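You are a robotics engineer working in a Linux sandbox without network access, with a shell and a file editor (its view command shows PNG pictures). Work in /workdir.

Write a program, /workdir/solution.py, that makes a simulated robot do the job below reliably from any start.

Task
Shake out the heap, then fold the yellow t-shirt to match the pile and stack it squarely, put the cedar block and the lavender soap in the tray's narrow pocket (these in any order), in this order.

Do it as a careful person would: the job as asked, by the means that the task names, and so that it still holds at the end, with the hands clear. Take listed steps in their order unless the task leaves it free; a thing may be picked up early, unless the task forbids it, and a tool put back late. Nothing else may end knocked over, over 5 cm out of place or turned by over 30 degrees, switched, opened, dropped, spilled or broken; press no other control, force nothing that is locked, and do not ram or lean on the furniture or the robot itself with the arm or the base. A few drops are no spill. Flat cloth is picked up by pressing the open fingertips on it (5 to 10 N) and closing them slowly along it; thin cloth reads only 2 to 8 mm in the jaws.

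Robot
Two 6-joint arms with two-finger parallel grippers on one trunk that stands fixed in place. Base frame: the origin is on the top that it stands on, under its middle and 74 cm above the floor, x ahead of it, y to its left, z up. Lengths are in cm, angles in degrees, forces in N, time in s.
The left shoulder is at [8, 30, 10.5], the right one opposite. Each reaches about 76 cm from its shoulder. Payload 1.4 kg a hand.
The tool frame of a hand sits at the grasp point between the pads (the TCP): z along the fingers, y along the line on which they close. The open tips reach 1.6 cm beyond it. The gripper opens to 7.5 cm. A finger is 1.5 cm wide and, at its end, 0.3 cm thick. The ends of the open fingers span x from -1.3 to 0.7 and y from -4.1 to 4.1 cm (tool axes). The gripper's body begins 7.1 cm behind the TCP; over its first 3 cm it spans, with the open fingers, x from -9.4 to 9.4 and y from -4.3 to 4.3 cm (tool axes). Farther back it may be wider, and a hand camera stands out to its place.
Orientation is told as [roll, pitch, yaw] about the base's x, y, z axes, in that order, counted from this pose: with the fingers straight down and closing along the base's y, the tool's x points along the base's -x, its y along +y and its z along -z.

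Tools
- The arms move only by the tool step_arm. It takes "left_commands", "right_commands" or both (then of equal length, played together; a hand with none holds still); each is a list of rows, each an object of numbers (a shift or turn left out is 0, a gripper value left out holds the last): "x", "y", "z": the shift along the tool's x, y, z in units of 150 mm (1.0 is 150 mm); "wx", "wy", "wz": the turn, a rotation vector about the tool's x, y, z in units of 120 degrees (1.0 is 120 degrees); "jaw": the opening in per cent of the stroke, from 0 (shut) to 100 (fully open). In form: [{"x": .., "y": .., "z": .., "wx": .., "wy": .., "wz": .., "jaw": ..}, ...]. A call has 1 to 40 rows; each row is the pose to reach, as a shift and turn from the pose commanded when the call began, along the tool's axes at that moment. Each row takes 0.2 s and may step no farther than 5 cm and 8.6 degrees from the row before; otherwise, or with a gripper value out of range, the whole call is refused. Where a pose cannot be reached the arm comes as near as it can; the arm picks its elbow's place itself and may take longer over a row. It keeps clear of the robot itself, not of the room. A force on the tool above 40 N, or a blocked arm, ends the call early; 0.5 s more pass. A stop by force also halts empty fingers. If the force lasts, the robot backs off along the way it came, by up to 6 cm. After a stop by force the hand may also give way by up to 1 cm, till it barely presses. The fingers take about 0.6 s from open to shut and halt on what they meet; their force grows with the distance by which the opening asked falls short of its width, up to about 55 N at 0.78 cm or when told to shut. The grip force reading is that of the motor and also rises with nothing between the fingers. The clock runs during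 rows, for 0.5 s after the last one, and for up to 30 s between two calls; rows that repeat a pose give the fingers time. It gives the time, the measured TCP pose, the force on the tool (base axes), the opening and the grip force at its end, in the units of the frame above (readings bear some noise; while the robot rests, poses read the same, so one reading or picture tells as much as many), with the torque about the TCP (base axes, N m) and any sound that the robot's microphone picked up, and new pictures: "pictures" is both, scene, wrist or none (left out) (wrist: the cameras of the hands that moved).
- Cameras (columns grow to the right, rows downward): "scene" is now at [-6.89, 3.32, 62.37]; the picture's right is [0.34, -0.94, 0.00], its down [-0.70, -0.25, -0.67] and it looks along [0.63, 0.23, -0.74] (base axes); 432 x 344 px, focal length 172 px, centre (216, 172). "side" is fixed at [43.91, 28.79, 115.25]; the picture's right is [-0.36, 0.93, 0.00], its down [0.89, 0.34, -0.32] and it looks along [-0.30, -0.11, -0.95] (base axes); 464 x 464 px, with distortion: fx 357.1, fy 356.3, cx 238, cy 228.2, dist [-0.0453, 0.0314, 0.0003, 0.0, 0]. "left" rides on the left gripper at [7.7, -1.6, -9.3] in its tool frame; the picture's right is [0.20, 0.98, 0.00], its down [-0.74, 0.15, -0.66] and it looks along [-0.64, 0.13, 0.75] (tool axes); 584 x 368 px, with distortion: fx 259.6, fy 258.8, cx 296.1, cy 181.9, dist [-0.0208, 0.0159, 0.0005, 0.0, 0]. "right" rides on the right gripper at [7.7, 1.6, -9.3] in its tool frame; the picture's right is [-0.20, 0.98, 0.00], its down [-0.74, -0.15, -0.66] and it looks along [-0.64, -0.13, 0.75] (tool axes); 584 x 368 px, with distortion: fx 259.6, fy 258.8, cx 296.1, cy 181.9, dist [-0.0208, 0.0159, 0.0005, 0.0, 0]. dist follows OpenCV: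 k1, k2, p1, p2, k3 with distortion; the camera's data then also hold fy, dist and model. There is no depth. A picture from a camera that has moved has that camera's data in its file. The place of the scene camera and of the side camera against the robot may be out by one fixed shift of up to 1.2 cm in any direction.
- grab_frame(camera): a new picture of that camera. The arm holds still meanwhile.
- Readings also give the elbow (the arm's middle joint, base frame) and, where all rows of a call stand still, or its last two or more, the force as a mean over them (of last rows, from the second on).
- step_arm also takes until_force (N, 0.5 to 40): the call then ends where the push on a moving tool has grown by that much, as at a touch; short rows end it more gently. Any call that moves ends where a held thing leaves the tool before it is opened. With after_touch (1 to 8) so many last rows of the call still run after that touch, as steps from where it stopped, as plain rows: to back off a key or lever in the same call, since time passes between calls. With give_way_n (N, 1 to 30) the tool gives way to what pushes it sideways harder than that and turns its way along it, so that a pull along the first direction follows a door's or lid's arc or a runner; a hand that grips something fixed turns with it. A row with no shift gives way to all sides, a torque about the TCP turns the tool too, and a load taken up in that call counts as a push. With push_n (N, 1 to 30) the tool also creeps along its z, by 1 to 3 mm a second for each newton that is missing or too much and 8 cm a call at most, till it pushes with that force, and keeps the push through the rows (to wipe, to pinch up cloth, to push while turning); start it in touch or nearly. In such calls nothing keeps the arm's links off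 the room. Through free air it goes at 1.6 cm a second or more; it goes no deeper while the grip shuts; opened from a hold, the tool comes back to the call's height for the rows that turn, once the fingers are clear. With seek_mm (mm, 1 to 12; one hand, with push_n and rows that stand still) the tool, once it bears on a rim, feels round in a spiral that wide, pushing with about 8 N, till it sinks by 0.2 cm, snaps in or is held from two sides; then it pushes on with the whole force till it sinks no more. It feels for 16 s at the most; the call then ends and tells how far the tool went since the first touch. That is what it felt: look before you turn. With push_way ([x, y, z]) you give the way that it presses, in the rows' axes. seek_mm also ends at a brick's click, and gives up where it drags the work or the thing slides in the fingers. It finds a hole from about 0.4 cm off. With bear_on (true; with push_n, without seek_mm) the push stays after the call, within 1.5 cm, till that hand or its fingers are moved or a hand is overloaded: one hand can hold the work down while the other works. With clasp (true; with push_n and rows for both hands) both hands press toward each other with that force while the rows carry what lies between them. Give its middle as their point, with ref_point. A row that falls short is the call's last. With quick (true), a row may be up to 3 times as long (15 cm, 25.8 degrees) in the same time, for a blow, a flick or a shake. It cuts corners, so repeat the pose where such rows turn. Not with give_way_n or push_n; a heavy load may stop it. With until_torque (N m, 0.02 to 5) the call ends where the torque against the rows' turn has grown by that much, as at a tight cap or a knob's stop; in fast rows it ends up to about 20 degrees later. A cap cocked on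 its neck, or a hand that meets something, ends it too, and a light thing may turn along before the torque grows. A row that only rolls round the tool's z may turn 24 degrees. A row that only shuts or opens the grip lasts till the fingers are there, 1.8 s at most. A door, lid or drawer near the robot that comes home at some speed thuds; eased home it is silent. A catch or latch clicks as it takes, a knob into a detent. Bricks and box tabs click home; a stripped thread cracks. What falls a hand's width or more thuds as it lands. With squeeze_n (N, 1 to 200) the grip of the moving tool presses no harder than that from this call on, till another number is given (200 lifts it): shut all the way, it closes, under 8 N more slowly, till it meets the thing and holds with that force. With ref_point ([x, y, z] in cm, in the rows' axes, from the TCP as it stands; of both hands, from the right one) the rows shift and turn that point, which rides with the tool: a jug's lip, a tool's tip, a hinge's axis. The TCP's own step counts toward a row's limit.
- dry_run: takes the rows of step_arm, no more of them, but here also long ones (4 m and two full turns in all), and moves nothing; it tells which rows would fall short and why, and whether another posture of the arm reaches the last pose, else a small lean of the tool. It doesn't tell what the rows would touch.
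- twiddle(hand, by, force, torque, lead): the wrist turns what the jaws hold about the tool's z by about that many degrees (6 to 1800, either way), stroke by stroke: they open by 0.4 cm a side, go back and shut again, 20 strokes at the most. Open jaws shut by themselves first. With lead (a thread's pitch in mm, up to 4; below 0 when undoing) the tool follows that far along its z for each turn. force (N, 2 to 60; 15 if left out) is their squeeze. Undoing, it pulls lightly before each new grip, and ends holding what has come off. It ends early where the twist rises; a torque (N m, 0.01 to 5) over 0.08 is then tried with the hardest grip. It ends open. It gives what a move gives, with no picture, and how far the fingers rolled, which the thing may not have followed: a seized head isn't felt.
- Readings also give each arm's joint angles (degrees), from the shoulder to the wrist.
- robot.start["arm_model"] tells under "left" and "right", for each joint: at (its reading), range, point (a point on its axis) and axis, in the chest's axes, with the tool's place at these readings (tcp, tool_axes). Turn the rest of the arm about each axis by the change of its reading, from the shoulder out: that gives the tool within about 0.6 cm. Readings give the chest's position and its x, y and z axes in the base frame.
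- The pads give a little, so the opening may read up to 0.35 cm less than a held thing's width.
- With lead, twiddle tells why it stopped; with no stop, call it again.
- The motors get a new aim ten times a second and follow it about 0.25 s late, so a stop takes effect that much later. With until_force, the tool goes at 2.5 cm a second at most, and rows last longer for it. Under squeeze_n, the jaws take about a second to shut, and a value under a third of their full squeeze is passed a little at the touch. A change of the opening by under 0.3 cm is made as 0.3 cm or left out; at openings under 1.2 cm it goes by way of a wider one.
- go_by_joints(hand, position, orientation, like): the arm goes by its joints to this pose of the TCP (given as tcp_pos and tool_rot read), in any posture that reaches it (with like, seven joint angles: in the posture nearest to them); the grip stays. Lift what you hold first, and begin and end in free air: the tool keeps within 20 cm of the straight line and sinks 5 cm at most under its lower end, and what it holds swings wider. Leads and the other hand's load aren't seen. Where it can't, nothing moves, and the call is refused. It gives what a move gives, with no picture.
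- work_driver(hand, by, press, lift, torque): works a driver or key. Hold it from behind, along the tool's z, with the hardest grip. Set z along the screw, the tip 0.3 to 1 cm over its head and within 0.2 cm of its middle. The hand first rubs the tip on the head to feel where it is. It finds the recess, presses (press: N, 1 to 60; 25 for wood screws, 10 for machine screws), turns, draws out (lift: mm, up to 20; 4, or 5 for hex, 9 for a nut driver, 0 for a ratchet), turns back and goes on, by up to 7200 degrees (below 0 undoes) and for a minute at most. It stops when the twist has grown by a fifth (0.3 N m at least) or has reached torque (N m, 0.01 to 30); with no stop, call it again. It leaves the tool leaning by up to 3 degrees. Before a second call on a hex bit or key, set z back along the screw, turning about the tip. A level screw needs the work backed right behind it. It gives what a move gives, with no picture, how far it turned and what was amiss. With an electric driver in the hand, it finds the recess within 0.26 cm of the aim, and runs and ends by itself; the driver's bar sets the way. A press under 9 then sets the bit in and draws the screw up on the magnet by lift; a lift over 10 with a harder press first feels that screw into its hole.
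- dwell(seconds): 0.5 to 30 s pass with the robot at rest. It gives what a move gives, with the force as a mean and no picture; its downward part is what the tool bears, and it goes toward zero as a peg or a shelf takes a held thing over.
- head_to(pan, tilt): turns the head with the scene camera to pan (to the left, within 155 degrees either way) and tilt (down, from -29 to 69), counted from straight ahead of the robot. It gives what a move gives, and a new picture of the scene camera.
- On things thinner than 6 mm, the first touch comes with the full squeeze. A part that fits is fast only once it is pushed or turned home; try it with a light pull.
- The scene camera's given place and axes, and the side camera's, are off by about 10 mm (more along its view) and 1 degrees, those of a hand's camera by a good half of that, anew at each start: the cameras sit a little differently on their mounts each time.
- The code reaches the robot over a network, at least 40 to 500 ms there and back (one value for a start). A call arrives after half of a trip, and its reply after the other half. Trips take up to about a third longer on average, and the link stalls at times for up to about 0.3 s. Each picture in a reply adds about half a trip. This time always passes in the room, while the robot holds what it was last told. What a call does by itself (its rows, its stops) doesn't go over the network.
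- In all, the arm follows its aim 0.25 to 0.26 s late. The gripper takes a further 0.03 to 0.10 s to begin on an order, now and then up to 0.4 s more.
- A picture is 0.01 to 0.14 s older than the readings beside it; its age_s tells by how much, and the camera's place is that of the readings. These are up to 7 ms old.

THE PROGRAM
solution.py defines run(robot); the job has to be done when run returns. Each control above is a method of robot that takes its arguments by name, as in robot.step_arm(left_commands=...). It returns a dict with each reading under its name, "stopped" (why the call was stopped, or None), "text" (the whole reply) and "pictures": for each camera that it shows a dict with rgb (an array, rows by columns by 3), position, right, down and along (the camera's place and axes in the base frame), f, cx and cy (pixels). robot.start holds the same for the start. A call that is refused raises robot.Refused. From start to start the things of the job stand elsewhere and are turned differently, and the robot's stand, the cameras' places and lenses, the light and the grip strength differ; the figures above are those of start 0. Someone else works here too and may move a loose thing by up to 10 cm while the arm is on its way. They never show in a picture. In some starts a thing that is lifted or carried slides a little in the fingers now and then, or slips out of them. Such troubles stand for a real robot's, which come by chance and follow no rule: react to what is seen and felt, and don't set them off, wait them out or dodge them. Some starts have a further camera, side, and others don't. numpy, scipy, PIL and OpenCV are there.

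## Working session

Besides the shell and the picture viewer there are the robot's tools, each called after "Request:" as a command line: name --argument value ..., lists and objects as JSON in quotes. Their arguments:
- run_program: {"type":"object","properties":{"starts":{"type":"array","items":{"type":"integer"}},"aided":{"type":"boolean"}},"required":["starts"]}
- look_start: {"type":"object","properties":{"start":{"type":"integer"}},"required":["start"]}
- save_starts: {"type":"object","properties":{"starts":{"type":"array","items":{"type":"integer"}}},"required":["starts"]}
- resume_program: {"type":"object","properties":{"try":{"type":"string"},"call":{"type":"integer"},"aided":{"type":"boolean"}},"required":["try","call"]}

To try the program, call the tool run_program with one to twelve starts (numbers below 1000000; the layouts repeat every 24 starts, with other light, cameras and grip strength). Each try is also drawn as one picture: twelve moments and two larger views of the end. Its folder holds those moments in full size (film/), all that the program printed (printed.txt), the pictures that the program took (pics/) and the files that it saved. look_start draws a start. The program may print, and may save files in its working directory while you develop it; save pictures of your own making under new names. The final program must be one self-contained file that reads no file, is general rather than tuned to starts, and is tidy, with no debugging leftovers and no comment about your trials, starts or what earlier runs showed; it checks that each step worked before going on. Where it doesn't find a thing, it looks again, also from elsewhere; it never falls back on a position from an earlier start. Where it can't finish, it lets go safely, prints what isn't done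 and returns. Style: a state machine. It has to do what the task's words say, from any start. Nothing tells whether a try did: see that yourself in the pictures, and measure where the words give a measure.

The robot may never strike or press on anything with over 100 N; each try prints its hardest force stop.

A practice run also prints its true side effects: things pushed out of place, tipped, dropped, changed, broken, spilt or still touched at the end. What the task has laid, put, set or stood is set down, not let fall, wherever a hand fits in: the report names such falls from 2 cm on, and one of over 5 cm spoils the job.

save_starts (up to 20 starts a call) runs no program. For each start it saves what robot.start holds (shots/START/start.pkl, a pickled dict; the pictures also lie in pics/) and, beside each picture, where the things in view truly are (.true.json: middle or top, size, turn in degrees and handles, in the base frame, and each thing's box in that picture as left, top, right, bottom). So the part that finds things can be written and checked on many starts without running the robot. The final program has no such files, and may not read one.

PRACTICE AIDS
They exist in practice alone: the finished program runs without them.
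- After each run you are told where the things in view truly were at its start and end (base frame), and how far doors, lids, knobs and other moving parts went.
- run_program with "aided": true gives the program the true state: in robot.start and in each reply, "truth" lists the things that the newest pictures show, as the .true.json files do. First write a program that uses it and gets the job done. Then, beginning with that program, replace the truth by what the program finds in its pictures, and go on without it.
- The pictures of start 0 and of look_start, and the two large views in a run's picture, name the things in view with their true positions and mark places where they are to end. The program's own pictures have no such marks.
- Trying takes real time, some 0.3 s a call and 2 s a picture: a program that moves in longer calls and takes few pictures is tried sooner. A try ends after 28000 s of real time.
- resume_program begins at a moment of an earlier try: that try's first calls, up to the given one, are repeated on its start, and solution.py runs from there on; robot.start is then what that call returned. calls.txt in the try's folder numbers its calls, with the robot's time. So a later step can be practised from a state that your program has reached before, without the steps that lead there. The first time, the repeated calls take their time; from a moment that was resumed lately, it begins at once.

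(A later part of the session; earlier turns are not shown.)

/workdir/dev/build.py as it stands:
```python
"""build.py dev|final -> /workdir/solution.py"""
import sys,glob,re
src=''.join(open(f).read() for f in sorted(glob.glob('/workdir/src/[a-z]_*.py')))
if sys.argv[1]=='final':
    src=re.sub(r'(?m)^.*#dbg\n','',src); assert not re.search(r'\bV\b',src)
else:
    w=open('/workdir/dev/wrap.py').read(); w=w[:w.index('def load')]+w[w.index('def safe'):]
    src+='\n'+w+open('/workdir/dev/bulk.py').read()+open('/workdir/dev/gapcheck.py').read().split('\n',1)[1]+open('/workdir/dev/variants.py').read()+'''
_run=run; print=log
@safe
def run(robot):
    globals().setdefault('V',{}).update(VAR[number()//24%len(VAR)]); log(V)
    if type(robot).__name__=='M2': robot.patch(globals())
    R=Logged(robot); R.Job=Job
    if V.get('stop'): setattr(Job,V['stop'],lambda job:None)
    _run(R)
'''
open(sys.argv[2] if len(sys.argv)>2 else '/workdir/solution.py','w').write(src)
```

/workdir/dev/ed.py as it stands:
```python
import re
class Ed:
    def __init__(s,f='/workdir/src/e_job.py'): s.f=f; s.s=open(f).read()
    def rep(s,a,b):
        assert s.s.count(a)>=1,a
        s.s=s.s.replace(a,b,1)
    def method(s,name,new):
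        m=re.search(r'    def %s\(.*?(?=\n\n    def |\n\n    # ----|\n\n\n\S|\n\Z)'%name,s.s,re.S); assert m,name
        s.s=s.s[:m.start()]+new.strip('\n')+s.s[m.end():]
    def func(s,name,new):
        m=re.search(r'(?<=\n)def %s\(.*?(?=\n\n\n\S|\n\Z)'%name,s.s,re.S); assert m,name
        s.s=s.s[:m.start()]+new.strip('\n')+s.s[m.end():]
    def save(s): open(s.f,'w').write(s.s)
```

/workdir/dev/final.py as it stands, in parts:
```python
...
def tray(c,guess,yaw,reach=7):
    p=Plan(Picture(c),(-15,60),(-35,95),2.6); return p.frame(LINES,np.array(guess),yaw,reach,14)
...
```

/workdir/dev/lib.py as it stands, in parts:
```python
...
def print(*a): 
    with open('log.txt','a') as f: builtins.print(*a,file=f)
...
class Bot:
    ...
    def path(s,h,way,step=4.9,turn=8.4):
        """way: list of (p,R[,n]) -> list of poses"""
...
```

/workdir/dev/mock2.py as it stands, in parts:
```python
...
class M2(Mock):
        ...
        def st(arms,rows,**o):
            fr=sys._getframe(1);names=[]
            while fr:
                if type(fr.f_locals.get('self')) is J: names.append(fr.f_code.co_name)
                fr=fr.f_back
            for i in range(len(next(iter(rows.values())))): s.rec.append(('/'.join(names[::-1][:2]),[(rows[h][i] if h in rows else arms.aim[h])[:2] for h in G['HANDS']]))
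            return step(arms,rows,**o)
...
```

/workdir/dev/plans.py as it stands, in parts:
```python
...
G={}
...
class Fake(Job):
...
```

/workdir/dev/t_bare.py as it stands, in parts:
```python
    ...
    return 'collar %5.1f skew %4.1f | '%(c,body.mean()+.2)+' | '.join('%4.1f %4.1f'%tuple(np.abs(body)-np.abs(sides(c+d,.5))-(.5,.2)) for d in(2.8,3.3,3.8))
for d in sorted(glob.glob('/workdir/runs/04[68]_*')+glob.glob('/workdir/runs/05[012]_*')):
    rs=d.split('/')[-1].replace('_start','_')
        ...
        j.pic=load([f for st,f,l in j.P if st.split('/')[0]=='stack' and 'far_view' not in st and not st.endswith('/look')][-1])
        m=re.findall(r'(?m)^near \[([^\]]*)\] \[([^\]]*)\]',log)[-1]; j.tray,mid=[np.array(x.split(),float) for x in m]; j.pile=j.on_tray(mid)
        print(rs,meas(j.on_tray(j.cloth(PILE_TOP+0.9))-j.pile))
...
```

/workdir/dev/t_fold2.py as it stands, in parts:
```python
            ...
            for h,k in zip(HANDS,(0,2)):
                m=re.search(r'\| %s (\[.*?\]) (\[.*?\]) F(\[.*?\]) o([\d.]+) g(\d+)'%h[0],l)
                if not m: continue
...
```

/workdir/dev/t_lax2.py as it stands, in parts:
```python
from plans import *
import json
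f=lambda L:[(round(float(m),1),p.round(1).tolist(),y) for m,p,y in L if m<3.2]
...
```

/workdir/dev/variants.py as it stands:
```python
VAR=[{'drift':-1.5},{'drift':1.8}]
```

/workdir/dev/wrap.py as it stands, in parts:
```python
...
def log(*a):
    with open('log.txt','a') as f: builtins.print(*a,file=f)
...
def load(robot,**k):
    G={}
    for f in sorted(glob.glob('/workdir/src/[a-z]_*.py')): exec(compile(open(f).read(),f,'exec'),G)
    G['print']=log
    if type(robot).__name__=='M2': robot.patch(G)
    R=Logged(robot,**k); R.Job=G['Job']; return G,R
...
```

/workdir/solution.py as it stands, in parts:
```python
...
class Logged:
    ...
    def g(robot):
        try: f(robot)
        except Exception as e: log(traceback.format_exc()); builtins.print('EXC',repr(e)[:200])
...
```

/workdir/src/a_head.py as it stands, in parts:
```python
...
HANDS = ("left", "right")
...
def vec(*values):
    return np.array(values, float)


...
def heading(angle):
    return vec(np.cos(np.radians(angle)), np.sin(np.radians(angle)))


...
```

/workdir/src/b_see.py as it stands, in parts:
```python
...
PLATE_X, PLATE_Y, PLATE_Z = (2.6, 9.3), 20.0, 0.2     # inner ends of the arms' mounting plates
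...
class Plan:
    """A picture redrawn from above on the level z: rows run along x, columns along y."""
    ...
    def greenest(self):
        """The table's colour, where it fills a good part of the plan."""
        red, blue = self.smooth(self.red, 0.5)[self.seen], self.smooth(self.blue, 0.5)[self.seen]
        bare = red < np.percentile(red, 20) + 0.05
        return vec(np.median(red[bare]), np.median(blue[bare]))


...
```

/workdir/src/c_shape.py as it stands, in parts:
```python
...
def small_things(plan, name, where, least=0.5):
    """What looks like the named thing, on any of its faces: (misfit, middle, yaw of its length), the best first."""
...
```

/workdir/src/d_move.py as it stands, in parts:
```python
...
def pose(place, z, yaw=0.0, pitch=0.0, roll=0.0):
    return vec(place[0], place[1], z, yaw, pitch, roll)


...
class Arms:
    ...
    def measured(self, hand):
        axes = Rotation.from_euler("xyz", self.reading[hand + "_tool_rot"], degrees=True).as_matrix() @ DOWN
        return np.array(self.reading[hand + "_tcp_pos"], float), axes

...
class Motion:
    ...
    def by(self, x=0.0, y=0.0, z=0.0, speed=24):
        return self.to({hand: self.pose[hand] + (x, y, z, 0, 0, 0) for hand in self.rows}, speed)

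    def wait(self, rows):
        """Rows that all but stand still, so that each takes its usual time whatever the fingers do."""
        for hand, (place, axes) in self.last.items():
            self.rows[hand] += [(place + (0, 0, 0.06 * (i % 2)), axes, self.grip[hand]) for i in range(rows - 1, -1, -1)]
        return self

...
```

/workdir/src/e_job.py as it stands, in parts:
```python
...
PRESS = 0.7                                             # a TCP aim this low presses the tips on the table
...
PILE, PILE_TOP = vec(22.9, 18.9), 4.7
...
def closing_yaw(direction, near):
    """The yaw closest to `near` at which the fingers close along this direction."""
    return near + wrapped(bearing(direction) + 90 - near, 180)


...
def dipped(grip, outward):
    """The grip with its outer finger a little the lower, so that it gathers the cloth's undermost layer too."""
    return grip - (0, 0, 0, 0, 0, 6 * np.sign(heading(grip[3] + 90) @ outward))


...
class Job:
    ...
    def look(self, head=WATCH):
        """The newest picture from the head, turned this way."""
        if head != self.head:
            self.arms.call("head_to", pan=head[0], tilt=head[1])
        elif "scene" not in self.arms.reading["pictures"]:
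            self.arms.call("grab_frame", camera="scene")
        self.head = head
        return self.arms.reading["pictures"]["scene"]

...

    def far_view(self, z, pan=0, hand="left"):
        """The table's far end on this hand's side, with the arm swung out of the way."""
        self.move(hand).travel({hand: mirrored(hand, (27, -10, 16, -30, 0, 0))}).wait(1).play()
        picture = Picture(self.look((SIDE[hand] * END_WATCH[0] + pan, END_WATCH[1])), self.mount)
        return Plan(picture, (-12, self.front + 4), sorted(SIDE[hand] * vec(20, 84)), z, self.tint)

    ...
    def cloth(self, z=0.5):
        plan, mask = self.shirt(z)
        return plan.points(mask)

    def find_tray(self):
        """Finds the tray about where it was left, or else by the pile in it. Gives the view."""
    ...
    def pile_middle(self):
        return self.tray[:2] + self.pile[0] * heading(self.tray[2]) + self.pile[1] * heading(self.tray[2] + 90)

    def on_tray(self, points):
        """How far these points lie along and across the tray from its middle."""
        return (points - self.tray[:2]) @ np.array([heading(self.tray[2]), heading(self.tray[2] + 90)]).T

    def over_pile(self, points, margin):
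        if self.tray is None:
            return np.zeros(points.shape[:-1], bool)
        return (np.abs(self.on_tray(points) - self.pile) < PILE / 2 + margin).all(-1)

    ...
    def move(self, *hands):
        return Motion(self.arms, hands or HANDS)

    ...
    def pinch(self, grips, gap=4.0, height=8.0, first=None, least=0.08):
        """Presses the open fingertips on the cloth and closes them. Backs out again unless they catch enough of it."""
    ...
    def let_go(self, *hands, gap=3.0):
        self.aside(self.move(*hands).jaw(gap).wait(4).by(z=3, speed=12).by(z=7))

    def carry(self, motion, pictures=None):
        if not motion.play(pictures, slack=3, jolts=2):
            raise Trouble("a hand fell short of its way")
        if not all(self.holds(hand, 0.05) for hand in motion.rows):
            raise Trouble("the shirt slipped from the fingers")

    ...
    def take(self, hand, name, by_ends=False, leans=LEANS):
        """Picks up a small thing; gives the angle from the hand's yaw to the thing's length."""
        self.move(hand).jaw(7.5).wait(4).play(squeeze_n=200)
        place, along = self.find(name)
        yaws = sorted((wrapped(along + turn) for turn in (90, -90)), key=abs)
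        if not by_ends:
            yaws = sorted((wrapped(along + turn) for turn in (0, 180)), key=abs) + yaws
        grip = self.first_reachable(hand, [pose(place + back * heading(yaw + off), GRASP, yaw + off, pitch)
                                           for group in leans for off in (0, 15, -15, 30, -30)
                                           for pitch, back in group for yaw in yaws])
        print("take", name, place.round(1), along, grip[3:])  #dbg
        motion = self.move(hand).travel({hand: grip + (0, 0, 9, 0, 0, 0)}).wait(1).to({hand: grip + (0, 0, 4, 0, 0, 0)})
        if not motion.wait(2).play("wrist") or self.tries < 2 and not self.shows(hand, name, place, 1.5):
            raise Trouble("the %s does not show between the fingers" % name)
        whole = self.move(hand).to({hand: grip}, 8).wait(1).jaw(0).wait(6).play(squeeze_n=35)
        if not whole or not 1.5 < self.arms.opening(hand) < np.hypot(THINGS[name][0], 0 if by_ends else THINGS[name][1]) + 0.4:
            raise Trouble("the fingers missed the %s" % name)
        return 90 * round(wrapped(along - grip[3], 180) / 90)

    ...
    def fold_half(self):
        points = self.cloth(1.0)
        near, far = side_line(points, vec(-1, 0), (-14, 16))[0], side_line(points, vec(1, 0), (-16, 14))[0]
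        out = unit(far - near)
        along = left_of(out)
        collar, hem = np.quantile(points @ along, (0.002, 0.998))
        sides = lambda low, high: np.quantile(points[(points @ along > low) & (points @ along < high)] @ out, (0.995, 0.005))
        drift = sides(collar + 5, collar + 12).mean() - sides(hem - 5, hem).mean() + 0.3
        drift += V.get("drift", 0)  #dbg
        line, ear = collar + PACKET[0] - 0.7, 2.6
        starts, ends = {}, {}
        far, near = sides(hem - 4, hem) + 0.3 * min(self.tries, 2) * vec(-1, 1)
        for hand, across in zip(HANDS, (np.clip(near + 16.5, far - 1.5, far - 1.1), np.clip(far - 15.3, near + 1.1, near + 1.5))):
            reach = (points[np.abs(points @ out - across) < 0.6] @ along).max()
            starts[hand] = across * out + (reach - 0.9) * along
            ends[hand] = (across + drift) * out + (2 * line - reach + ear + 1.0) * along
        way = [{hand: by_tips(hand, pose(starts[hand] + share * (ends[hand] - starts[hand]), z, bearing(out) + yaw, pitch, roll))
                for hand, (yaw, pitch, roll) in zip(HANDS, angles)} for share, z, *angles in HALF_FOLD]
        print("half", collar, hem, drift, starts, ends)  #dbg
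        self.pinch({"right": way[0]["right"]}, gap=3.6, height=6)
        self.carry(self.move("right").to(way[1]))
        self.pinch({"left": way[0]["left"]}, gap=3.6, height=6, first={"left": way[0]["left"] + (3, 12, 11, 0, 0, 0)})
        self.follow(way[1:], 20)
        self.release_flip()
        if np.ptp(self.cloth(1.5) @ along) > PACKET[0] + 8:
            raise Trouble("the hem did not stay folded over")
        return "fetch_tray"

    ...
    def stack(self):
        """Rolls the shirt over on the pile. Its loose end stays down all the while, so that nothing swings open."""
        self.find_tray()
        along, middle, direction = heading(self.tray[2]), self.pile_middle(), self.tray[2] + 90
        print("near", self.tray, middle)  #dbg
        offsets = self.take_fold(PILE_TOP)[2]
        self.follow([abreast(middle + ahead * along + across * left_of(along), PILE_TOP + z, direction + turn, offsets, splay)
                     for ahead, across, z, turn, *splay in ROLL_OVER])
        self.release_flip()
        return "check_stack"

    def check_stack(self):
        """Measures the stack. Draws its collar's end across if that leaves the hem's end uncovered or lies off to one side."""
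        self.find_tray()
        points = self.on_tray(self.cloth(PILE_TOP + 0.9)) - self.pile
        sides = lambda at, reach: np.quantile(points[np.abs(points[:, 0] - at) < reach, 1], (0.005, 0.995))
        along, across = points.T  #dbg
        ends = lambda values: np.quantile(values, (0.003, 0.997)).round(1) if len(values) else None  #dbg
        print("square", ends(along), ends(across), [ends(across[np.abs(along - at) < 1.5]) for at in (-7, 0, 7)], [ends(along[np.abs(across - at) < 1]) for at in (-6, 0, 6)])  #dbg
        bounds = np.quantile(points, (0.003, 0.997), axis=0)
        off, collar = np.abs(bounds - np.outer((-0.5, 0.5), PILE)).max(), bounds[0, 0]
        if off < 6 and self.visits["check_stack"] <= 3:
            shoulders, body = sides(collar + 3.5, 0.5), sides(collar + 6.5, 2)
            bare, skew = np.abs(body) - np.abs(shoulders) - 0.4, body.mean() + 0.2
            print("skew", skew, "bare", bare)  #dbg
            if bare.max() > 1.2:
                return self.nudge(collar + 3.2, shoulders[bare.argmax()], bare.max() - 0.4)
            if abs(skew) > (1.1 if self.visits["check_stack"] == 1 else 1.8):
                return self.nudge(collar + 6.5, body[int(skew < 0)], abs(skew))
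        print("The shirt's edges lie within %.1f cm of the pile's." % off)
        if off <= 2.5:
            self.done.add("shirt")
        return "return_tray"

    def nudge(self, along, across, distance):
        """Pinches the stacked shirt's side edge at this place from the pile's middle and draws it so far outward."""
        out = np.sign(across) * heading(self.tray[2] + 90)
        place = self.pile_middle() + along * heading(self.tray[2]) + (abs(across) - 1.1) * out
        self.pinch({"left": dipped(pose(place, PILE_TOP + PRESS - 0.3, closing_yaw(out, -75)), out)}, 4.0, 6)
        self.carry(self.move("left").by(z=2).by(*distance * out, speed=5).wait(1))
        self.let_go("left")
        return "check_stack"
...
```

View /workdir/out/a.png

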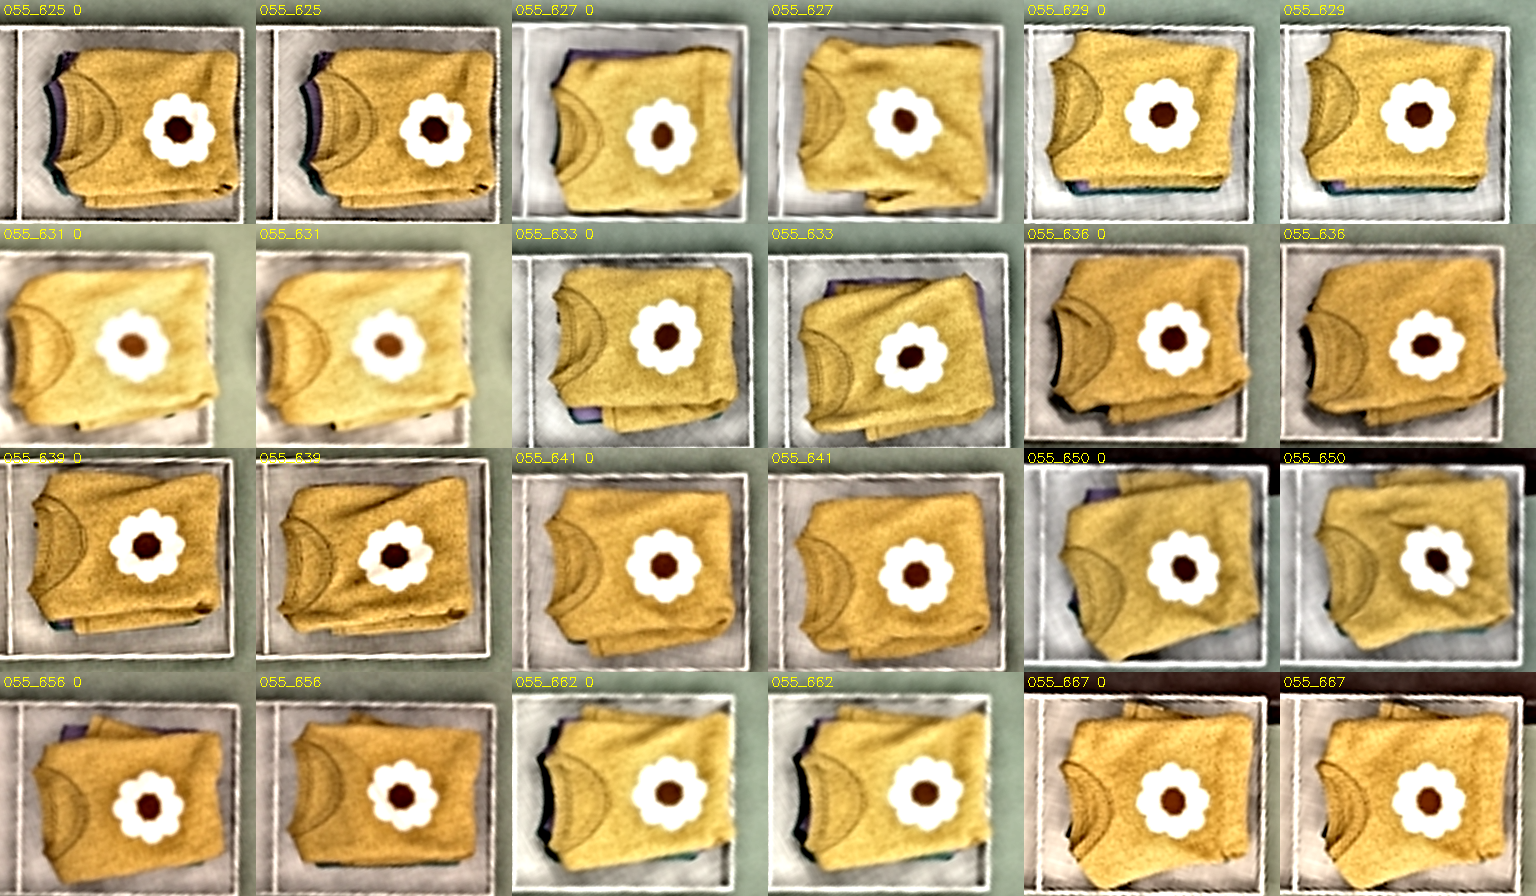

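```bash
cd /workdir/dev
grep -h -B4 -A1 'missed the block' ../runs/055_start662/log.txt | cut -c1-190; grep -h '^take block' ../runs/055_start662/log.txt; grep -h -B12 'did not go' ../runs/055_start650/log.txt | cut -c1-170
python3 - <<'E'
import glob,re,cv2,numpy as np,os
L=[]
for s,pat in ((629,'hand_over: the block does not'),(667,'hand_over: the block does not'),(662,'hand_over: the fingers missed'),(650,'stow: the block did not')):
    d=f'/workdir/runs/055_start{s}'; lines=open(d+'/log.txt').read().split('\n')
    i=[k for k,l in enumerate(lines) if l.startswith(pat)][0]
    k=sum(l.startswith('shows') for l in lines[:i+1])
    F=sorted(glob.glob(d+'/pics/*_right.png')+glob.glob(d+'/pics/*_left.png'))[2+8:]
    L.append(cv2.imread(F[k-1])); print(F[k-1])
if os.path.exists('../out/a.png'): os.remove('../out/a.png')
cv2.imwrite('../out/a.png',np.vstack([np.hstack(L[:2]),np.hstack(L[2:])]))
E
```

```text
take block [ 35.1 -33.7] 92 [-88.   0.   0.]
[125] step hand_over/take t=302.3 real=2024 | r [35.0,-33.5,6.2] [1,0,-85] F[1,-2,2] o7.51 g0
shows block [ 35.1 -33.7] [(1.0, [35.2, -33.7], 102)]
[126] step hand_over/take t=307.6 real=2031 | r [35.0,-33.3,3.4] [1,1,-85] F[-1,-2,10] o0.0 g16
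hand_over: the fingers missed the block
[127] step after/recover t=309.4 real=2034 | l [24.2,41.7,14.7] [0,0,0] F[0,0,0] o5.48 g0 | r [34.9,-33.2,3.4] [1,1,-85] F[-3,0,9] o2.48 g0
take block [ 36.3 -26.5] 90 [90.  0.  0.]
take block [ 35.1 -33.7] 92 [-88.   0.   0.]
take block [ 36.9 -33.4] 76 [76.  0.  0.]
take block [27.7  4.1] 90 [ 0. 15.  0.]
floor 2.149799017783711
[168] step stow/bring t=401.5 real=2256 | l [2.5,66.8,7.0] [0,-16,3] F[1,-3,-2] o4.89 g31
[169] step stow/bring t=403.5 real=2260 | l [3.5,67.0,4.7] [1,-15,3] F[-1,2,14] o4.89 g30
floor 2.0756236821504546
[170] step stow/bring t=405.6 real=2263 | l [3.6,66.7,6.7] [0,-15,3] F[0,-2,-1] o4.89 g31
[171] step stow/bring t=407.9 real=2269 | l [2.0,67.3,4.7] [1,-17,2] F[0,2,14] o4.89 g30
floor 2.0425732289375995
[172] step stow/bring t=410.0 real=2273 | l [1.5,66.8,6.9] [0,-16,3] F[1,-2,-1] o4.89 g30
[173] step stow/bring t=414.3 real=2279 | l [26.4,29.9,6.7] [-1,-14,-32] F[-3,1,-1] o4.89 g30
[175] step stow/put/bring t=418.1 real=2283 | l [27.9,4.5,3.7] [0,-15,2] F[0,0,12] o4.89 g30
[176] step stow/put/let_go/aside t=421.8 real=2287 | l [24.0,42.0,14.6] [1,0,5] F[-2,-1,-2] o6.88 g0
   shirt [[[13.1,57.2,5.1],[15.2,71.6,5.2],[16.6,58.8,5.2],[16.6,65.5,6.1]],'neck',[8.8,61.6,4.8],'open',0.3,'top',8.6]
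stow: the block did not go into the pocket
/workdir/runs/055_start629/pics/141_right.png
/workdir/runs/055_start667/pics/172_right.png
/workdir/runs/055_start662/pics/144_right.png
/workdir/runs/055_start650/pics/182_left.png
```

View /workdir/out/a.png

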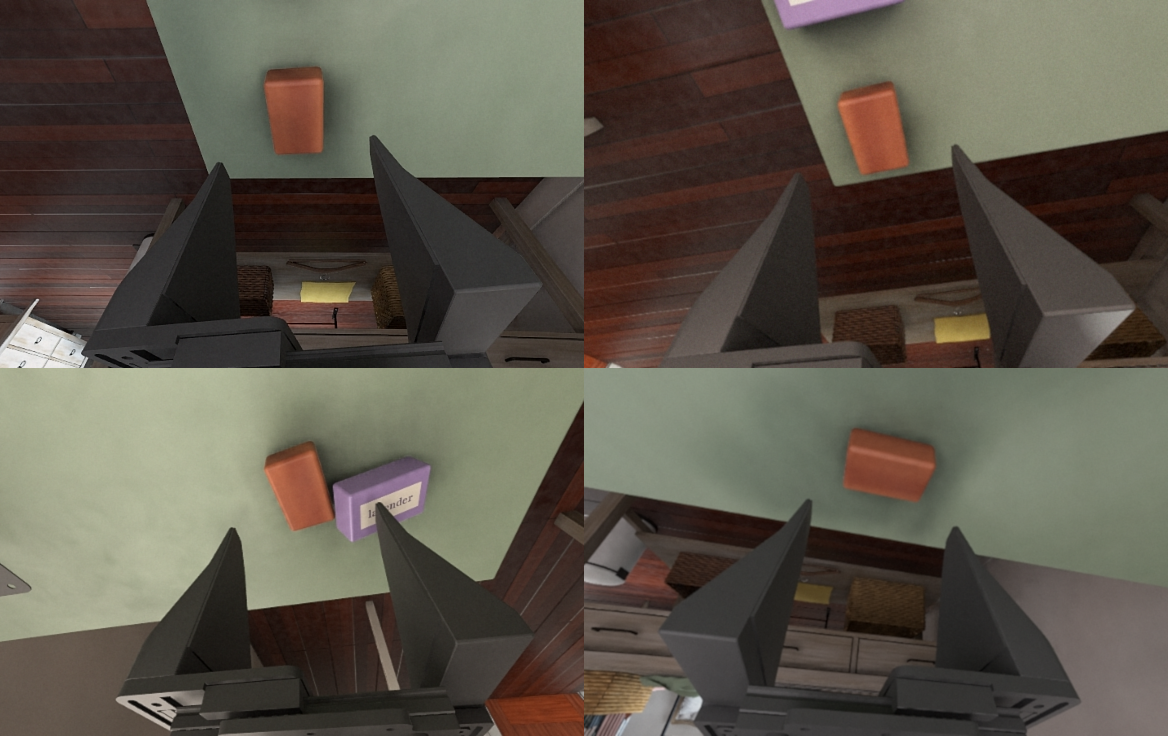

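```bash
cd /workdir/dev; python3 - <<'E'
from ed import Ed
e=Ed()
e.method('shows','''
    def shows(self, hand, name, place, within, z=1.0):
        """Whether the newest picture from a hand's camera shows the block or the soap so near this place."""
        picture, window = self.arms.picture(hand), [(one - 18, one + 18) for one in place]
        table = Plan(picture, *window, z)
        table.seen &= self.on_table(table, 1.5)
        plan = Plan(picture, *window, z, table.greenest())
        plan.seen = table.seen
        seen = small_things(plan, name, plan.seen & ~self.over_pile(np.dstack([plan.x, plan.y]), 1.5))
        print("shows", name, place.round(1), [(round(float(a), 1), b.round(1).tolist(), c) for a, b, c in seen[:3]])  #dbg
        return any(misfit < 3 and np.linalg.norm(middle - place) < within for misfit, middle, _ in seen)
''')
e.method('on_table','''
    def on_table(self, plan, margin=0.3):
        robot = (np.hypot(plan.x, plan.y) < 6) | (plan.x < PLATE_X[1] + 0.6) & (np.abs(np.abs(plan.y) - 30) < 30.6 - PLATE_Y)
        return plan.seen & (plan.x < self.front - margin) & (plan.y > self.right + margin) & ~robot
''')
e.rep('''        spots = [vec(x, max(self.right + 4, -35)) for x in (min(self.front - 4.5, 40), np.clip(self.front - 14.5, 24.5, 30))]
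''','''        spots = [vec(np.clip(self.front - back, 24.5, most), max(self.right + 4, -35))
                 for back, most in ((4.5, 40), (14.5, 30), (4.5, 45), (14.5, 25))]
''')
e.save()
E
cat > t_shows.py <<'E'
from plans import *
import ast,types
class A(Arms):
    def __init__(s): pass
res=[]
for d in sorted(glob.glob('/workdir/runs/05[45]_*')):
    rs=d.split('/')[-1].replace('_start','_'); j=Fake(rs); log=open(d+'/log.txt').read(); j.arms=A()
    j.arms.errors={h:np.array(re.search(r'errors %s \d \[([^\]]*)\]'%h,log)[1].split(),float) for h in HANDS}
    F=sorted(glob.glob(d+'/pics/*_right.png')+glob.glob(d+'/pics/*_left.png'))[10:]; k=0; last=None
    for l in log.split('\n'):
        if re.match(r'\[\d+\] step',l): last=l
        m=re.match(r'shows (\w+) \[([^\]]*)\] (.*)',l)
        if not m: continue
        f=F[k]; k+=1; h='left' if 'left' in f else 'right'; q=re.search(r'\| %s (\[.*?\]) (\[.*?\])'%h[0],last)
        j.arms.reading={h+'_tcp_pos':eval(q[1]),h+'_tool_rot':eval(q[2]),'pictures':{h:load(f)}}
        p=np.array(m[2].split(),float); out=[]; G['print']=lambda *a:out.append(a)
        laid='/take' not in last
        ok=j.shows(h,m[1],p,3.5 if laid else 1.5,1.4 if laid else 1.0); s=out[0][3]
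        if not ok or s[0][0]>2 or np.linalg.norm(s[0][1]-p)>(2 if laid else .9): print(rs,ok,'laid'*laid,*out[0][1:3],s[:2])
        res.append(ok)
print(len(res),sum(res))
E
python3 t_shows.py
sed -i "s/^    return 'collar.*/    sh=sides(c+3.5,.5); return 'skew %4.1f top %4.1f bare %4.1f %4.1f'%(body.mean()+.2,sh.mean()+.3,*(np.abs(body)-np.abs(sh)-.4))/; s#'/workdir/runs/04\[68\]_\*')+glob.glob('/workdir/runs/05\[012\]_\*')#'/workdir/runs/05[125]_*')#" t_bare.py; python3 t_bare.py | paste - -
```

```text
054_605 False  block [ 33.6 -22.2] []
051_530 skew -0.1 top -0.5 bare -1.0  0.0	051_532 skew -0.5 top -0.8 bare -1.0 -0.2
051_533 skew -0.7 top -1.0 bare -0.9 -0.2	051_534 skew -0.7 top -1.1 bare -0.6  0.3
051_536 skew -0.6 top -1.0 bare -0.5  0.5	051_539 skew  0.6 top  0.9 bare -0.0 -0.3
051_540 skew -0.4 top  0.5 bare  1.9  0.4	051_541 skew  0.3 top  0.9 bare  1.2  0.2
051_547 skew -1.1 top -1.3 bare -0.7 -0.1	051_554 skew  0.7 top  0.3 bare -1.1 -0.2
051_571 skew -0.2 top -0.9 bare -0.6  0.9	052_535 skew -2.4 top -2.3 bare -0.5 -0.3
052_541 skew -1.0 top -1.3 bare -0.9  0.0	052_552 skew -0.8 top -2.5 bare -1.4  2.4
052_553 skew -0.8 top -1.1 bare -1.0 -0.1	052_555 skew -0.4 top  0.6 bare  1.7 -0.1
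052_561 skew  0.7 top -0.2 bare -1.2  0.6	052_562 skew  0.0 top -0.3 bare -0.5  0.4
052_566 skew -0.9 top -1.4 bare -0.8  0.4	052_567 skew  0.4 top  1.1 bare  1.1 -0.1
052_568 skew  0.1 top  0.5 bare  0.3 -0.4	052_569 skew  0.9 top  0.6 bare -0.6  0.3
052_571 skew  0.3 top -0.1 bare -1.2 -0.2	055_625 skew -0.6 top -0.6 bare -0.4 -0.2
055_627 skew -1.9 top -1.9 bare  0.2  0.4	055_629 skew  1.0 top  1.6 bare  0.6 -0.3
055_631 skew -1.0 top -0.8 bare  0.0 -0.1	055_633 skew -0.5 top  1.2 bare  2.9 -0.4
055_636 skew -1.0 top -0.0 bare  1.4 -0.3	055_639 skew  0.1 top  1.1 bare  1.8 -0.1
055_641 skew -0.9 top  0.6 bare  2.1 -0.6	055_650 skew -1.9 top -2.4 bare  1.3  2.5
055_656 skew -0.9 top -2.7 bare -1.2  2.5	055_662 skew -0.5 top -1.0 bare -1.2 -0.1
055_667 skew -1.0 top -1.5 bare -0.2  1.0	tart2018 skew -0.2 top -0.3 bare -0.6 -0.0
tart2020 skew  0.2 top  0.8 bare  0.5 -0.5	tart2021 skew  0.3 top  0.4 bare -0.2 -0.2
tart2022 skew  0.2 top -0.2 bare -1.0  0.1	tart2024 skew  0.9 top  1.9 bare  1.8 -0.1
tart2027 skew -0.2 top  0.6 bare  1.2 -0.2	tart2028 skew -0.1 top -0.0 bare -0.5 -0.4
tart2034 skew  0.4 top -0.2 bare -1.2  0.2	tart2036 skew  0.1 top  0.9 bare  1.0 -0.4
tart2037 skew  0.7 top  0.3 bare -0.8  0.3	tart2038 skew  0.1 top -0.7 bare -1.4  0.4
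tart2039 skew -0.1 top -0.7 bare -1.1  0.3	Traceback (most recent call last):
  File "/workdir/dev/t_shows.py", line 15, in <module>
    j.arms.reading={h+'_tcp_pos':eval(q[1]),h+'_tool_rot':eval(q[2]),'pictures':{h:load(f)}}
                                      ~^^^
TypeError: 'NoneType' object is not subscriptable
```

```bash
cd /workdir/dev; python3 - <<'E'
from ed import Ed
e=Ed()
e.method('nudge','@@NUDGE@@')
e.rep('\n\n@@NUDGE@@','')
e.method('check_stack','''
    def check_stack(self):
        """Measures the stack. If the collar's end lies off to one side, draws it across by the other side's edge.

        Where the lower half shows on that side, the fingers take the upper one alone, by its shoulder.
        """
        self.find_tray()
        points = self.on_tray(self.cloth(PILE_TOP + 0.9)) - self.pile
        along, across = points.T  #dbg
        ends = lambda values: np.quantile(values, (0.003, 0.997)).round(1) if len(values) else None  #dbg
        print("square", ends(along), ends(across), [ends(across[np.abs(along - at) < 1.5]) for at in (-7, 0, 7)], [ends(along[np.abs(across - at) < 1]) for at in (-6, 0, 6)])  #dbg
        bounds = np.quantile(points, (0.003, 0.997), axis=0)
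        off, collar = np.abs(bounds - np.outer((-0.5, 0.5), PILE)).max(), bounds[0, 0]
        sides = lambda at, reach: np.quantile(points[np.abs(points[:, 0] - collar - at) < reach, 1], (0.005, 0.995))
        skew = sides(3.5, 0.5).mean() + 0.3 if off < 6 else 0
        print("skew", skew)  #dbg
        if abs(skew) > 1.4 and self.visits["check_stack"] <= 2:
            shoulder, body = (abs(sides(*part)[int(skew < 0)]) for part in ((3.5, 0.5), (6.5, 2)))
            at, edge = (3.2, shoulder) if body > shoulder + 1 else (6.5, body)
            along, out = heading(self.tray[2]), -np.sign(skew) * heading(self.tray[2] + 90)
            place = self.pile_middle() + (collar + at) * along + (edge - 1.1) * out
            self.pinch({"left": dipped(pose(place, PILE_TOP + PRESS - 0.3, closing_yaw(out, -75)), out)}, 4.0, 6)
            self.carry(self.move("left").by(z=2).by(*(abs(skew) - 0.4) * out, speed=5).wait(1))
            self.let_go("left")
            return "check_stack"
        print("The shirt's edges lie within %.1f cm of the pile's." % off)
        if off <= 2.5:
            self.done.add("shirt")
        return "return_tray"
''')
e.rep('''        drift += V.get("drift", 0)  #dbg
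''','')
e.rep("sides(hem - 5, hem).mean() + 0.3","sides(hem - 5, hem).mean() + 0.5")
e.save()
s=open('t_shows.py').read()
s=s.replace("f=F[k]; k+=1; h='left' if 'left' in f else 'right'; q=re.search(r'\\| %s (\\[.*?\\]) (\\[.*?\\])'%h[0],last)",
"h='left' if '| l ' in last else 'right'; q=re.search(r'\\| %s (\\[.*?\\]) (\\[.*?\\])'%h[0],last)\n        while not (h in F[k] and abs(np.linalg.norm(np.array(json.load(open(F[k][:-3]+'json'))['position'])-eval(q[1]))-12.2)<.3): k+=1\n        f=F[k]; k+=1").replace("import ast,types","import json").replace("[10:]","[8:]")
open('t_shows.py','w').write(s)
E
python3 t_shows.py; diff e_job_053.py ../src/e_job.py | grep -c '^[<>]'; grep -n "def check_stack" -A32 ../src/e_job.py | tail -8
```

```text
054_605 False  block [ 33.6 -22.2] []
055_633 False  block [ 39.6 -13. ] []
055_662 False  block [ 36.3 -26.5] [(3.0, [35.0, -32.3], 176)]
055_667 False  soap [ 24.7 -33.4] [(2.1, [25.1, -31.7], 130)]
055_667 False  soap [28.   3.4] [(0.9, [27.4, -2.8], 84)]
129 124
59
666-        if off <= 2.5:
667-            self.done.add("shirt")
668-        return "return_tray"
669-
670-    def return_tray(self):
671-        if self.home is not None:
672-            self.find_tray()
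673-            print("back", self.tray, self.home)  #dbg
```

```bash
cd /workdir/dev; sed -i 's/self.shows(hand, name, place, 1.5)/self.shows(hand, name, place, 2)/' ../src/e_job.py; sed -i 's/3.5 if laid else 1.5/3.5 if laid else 2/' t_shows.py; python3 t_shows.py; echo "VAR=[{}]" > variants.py; python3 build.py dev; cd ..; FRONT=36.9 python3 dev/mock2.py 0; grep -c Trace /tmp/mock_start0/log.txt
cd dev; python3 - <<'E'
# exercise the nudge branch on recorded stacks, with the motion stubbed out
from plans import *
class M:
    def by(s,*a,**k): s.a=a or getattr(s,'a',()); return s
    def wait(s,n): return s
for rs in ('055_656','055_667','055_629','052_535','052_552','052_555'):
    j=Fake(rs); log=open('/workdir/runs/'+rs.replace('_','_start')+'/log.txt').read()
    j.pic=load([f for st,f,l in j.P if st.split('/')[0]=='stack' and 'far_view' not in st and not st.endswith('/look')][-1])
    m=re.findall(r'(?m)^near \[([^\]]*)\] \[([^\]]*)\]',log)[-1]; j.tray,mid=[np.array(x.split(),float) for x in m]; j.pile=j.on_tray(mid)
    j.visits=Counter(check_stack=1); j.done=set(); j.find_tray=lambda:0; j.let_go=lambda h:0; j.move=lambda h:M(); o=[]
    j.pinch=lambda g,*a:o.append((j.on_tray(g['left'][:2])-j.pile).round(1)); j.carry=lambda m:o.append(np.round(m.a,1)); G['print']=lambda *a:0
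    print(rs,j.check_stack(),o)
E
python3 build.py final; python3 lint.py; cp ../solution.py sol_056.py; cp ../src/e_job.py e_job_056.py; diff sol_053.py sol_056.py
```

```text
054_605 False  block [ 33.6 -22.2] []
055_633 False  block [ 39.6 -13. ] []
055_662 False  block [ 36.3 -26.5] [(3.0, [35.0, -32.3], 176)]
055_667 True  soap [ 24.7 -33.4] [(2.1, [25.1, -31.7], 130)]
055_667 False  soap [28.   3.4] [(0.9, [27.4, -2.8], 84)]
129 125
mock time 314.2
0
055_656 check_stack [array([-8.7,  5.4]), array([ 2.3, -0.1])]
055_667 check_stack [array([-7.6,  7.5]), array([ 1.1, -0. ])]
055_629 check_stack [array([-8.1, -6.8]), array([-1.2,  0. ])]
052_535 check_stack [array([-3.7,  6.7]), array([ 1.9, -0.1])]
052_552 check_stack [array([-7.9,  5.3]), array([2.1, 0. ])]
052_555 return_tray []
once: []
unused blobs least
unused blobs labels
unused box field
unused box allowed
unused frame at
unused plate_holes middle
unused plate_holes shifts
unused resampled step
unused resampled run
unused side_line along
unused side_line out
unused by x
unused by y
unused by z
unused wait place
unused wait axes
unused shifted x
unused shifted y
unused shifted z
unused abreast middle
unused abreast z
unused abreast direction
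unused grip_pose direction
unused grip_pose near
unused pinch least
unused put place
unused genexpr i
unused lambda x
unused lambda z
unused lambda span
unused fold_half share
unused fold_half z
unused draw_up start
unused draw_up offsets
unused draw_up turn
unused draw_up end
unused stack along
unused stack middle
unused stack direction
unused stack offsets
unused stow lift
743,748c743,751
<     def near_view(self, hand, middle, reach, z):
<         """The newest picture from a hand's camera, round this place."""
<         picture, window = self.arms.picture(hand), [(one - reach, one + reach) for one in middle]
<         plan = Plan(picture, *window, z)
<         plan.seen &= self.on_table(plan)
<         return Plan(picture, *window, z, plan.greenest())
---
>     def shows(self, hand, name, place, within, z=1.0):
>         """Whether the newest picture from a hand's camera shows the block or the soap so near this place."""
>         picture, window = self.arms.picture(hand), [(one - 18, one + 18) for one in place]
>         table = Plan(picture, *window, z)
>         table.seen &= self.on_table(table, 1.5)
>         plan = Plan(picture, *window, z, table.greenest())
>         plan.seen = table.seen
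>         seen = small_things(plan, name, plan.seen & ~self.over_pile(np.dstack([plan.x, plan.y]), 1.5))
>         return any(misfit < 3 and np.linalg.norm(middle - place) < within for misfit, middle, _ in seen)
750c753
<     def on_table(self, plan):
---
>     def on_table(self, plan, margin=0.3):
752c755
<         return plan.seen & (plan.x < self.front - 0.3) & (plan.y > self.right + 0.3) & ~robot
---
>         return plan.seen & (plan.x < self.front - margin) & (plan.y > self.right + margin) & ~robot
855c858
<         aloft = [hand for hand in hands if self.arms.opening(hand) < 1
---
>         aloft = [hand for hand in hands if 0.03 < self.arms.opening(hand) < 1
934c937,939
<         whole = motion.to({hand: grip}, 8).wait(1).jaw(0).wait(6).play(squeeze_n=35)
---
>         if not motion.wait(2).play("wrist") or self.tries < 2 and not self.shows(hand, name, place, 2):
>             raise Trouble("the %s does not show between the fingers" % name)
>         whole = self.move(hand).to({hand: grip}, 8).wait(1).jaw(0).wait(6).play(squeeze_n=35)
1034c1039,1040
<         spots = [vec(x, max(self.right + 4, -35)) for x in (min(self.front - 4.5, 40), np.clip(self.front - 14.5, 24.5, 30))]
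---
>         spots = [vec(np.clip(self.front - back, 24.5, most), max(self.right + 4, -35))
>                  for back, most in ((4.5, 40), (14.5, 30), (4.5, 45), (14.5, 25))]
1170c1176
<         drift = sides(collar + 5, collar + 12).mean() - sides(hem - 5, hem).mean() + 0.3
---
>         drift = sides(collar + 5, collar + 12).mean() - sides(hem - 5, hem).mean() + 0.5
1234c1240,1243
<         """Measures the stack. If the collar's end lies off to one side, draws it across by the other side's edge."""
---
>         """Measures the stack. If the collar's end lies off to one side, draws it across by the other side's edge.
> 
>         Where the lower half shows on that side, the fingers take the upper one alone, by its shoulder.
>         """
1237,1240c1246,1252
<         sides = lambda at: np.quantile(points[np.abs(points[:, 0] - at) < 2, 1], (0.005, 0.995))
<         off = np.abs(np.quantile(points, (0.003, 0.997), axis=0) - np.outer((-0.5, 0.5), PILE)).max()
<         skew = sides(-4.5).mean() + 0.2 if off < 6 else 0
<         if abs(skew) > 1.1 and self.visits["check_stack"] <= 2:
---
>         bounds = np.quantile(points, (0.003, 0.997), axis=0)
>         off, collar = np.abs(bounds - np.outer((-0.5, 0.5), PILE)).max(), bounds[0, 0]
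>         sides = lambda at, reach: np.quantile(points[np.abs(points[:, 0] - collar - at) < reach, 1], (0.005, 0.995))
>         skew = sides(3.5, 0.5).mean() + 0.3 if off < 6 else 0
>         if abs(skew) > 1.4 and self.visits["check_stack"] <= 2:
>             shoulder, body = (abs(sides(*part)[int(skew < 0)]) for part in ((3.5, 0.5), (6.5, 2)))
>             at, edge = (3.2, shoulder) if body > shoulder + 1 else (6.5, body)
1242c1254
<             place = self.pile_middle() - 4.5 * along + (abs(sides(-4.5)[int(skew < 0)]) - 1.1) * out
---
>             place = self.pile_middle() + (collar + at) * along + (edge - 1.1) * out
1244c1256
<             self.carry(self.move("left").by(z=2).by(*abs(skew) * out, speed=5).wait(1))
---
>             self.carry(self.move("left").by(z=2).by(*(abs(skew) - 0.4) * out, speed=5).wait(1))
1305,1306c1317
<         plan = self.near_view("left", pocket, 18, 1.4)
<         seen = small_things(plan, name, plan.seen & ~self.over_pile(np.dstack([plan.x, plan.y]), 1.5))
---
>         laid = self.shows("left", name, spot, 3.5, 1.4)
1308c1319
<         if not any(misfit < 3 and np.linalg.norm(place - spot) < 3.5 for misfit, place, _ in seen):
---
>         if not laid:
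1329c1340
<             self.given_up.update(self.waiting()[:1] if failures >= 4 else ())
---
>             self.given_up.update(self.waiting()[:1] if failures >= 5 else ())
```

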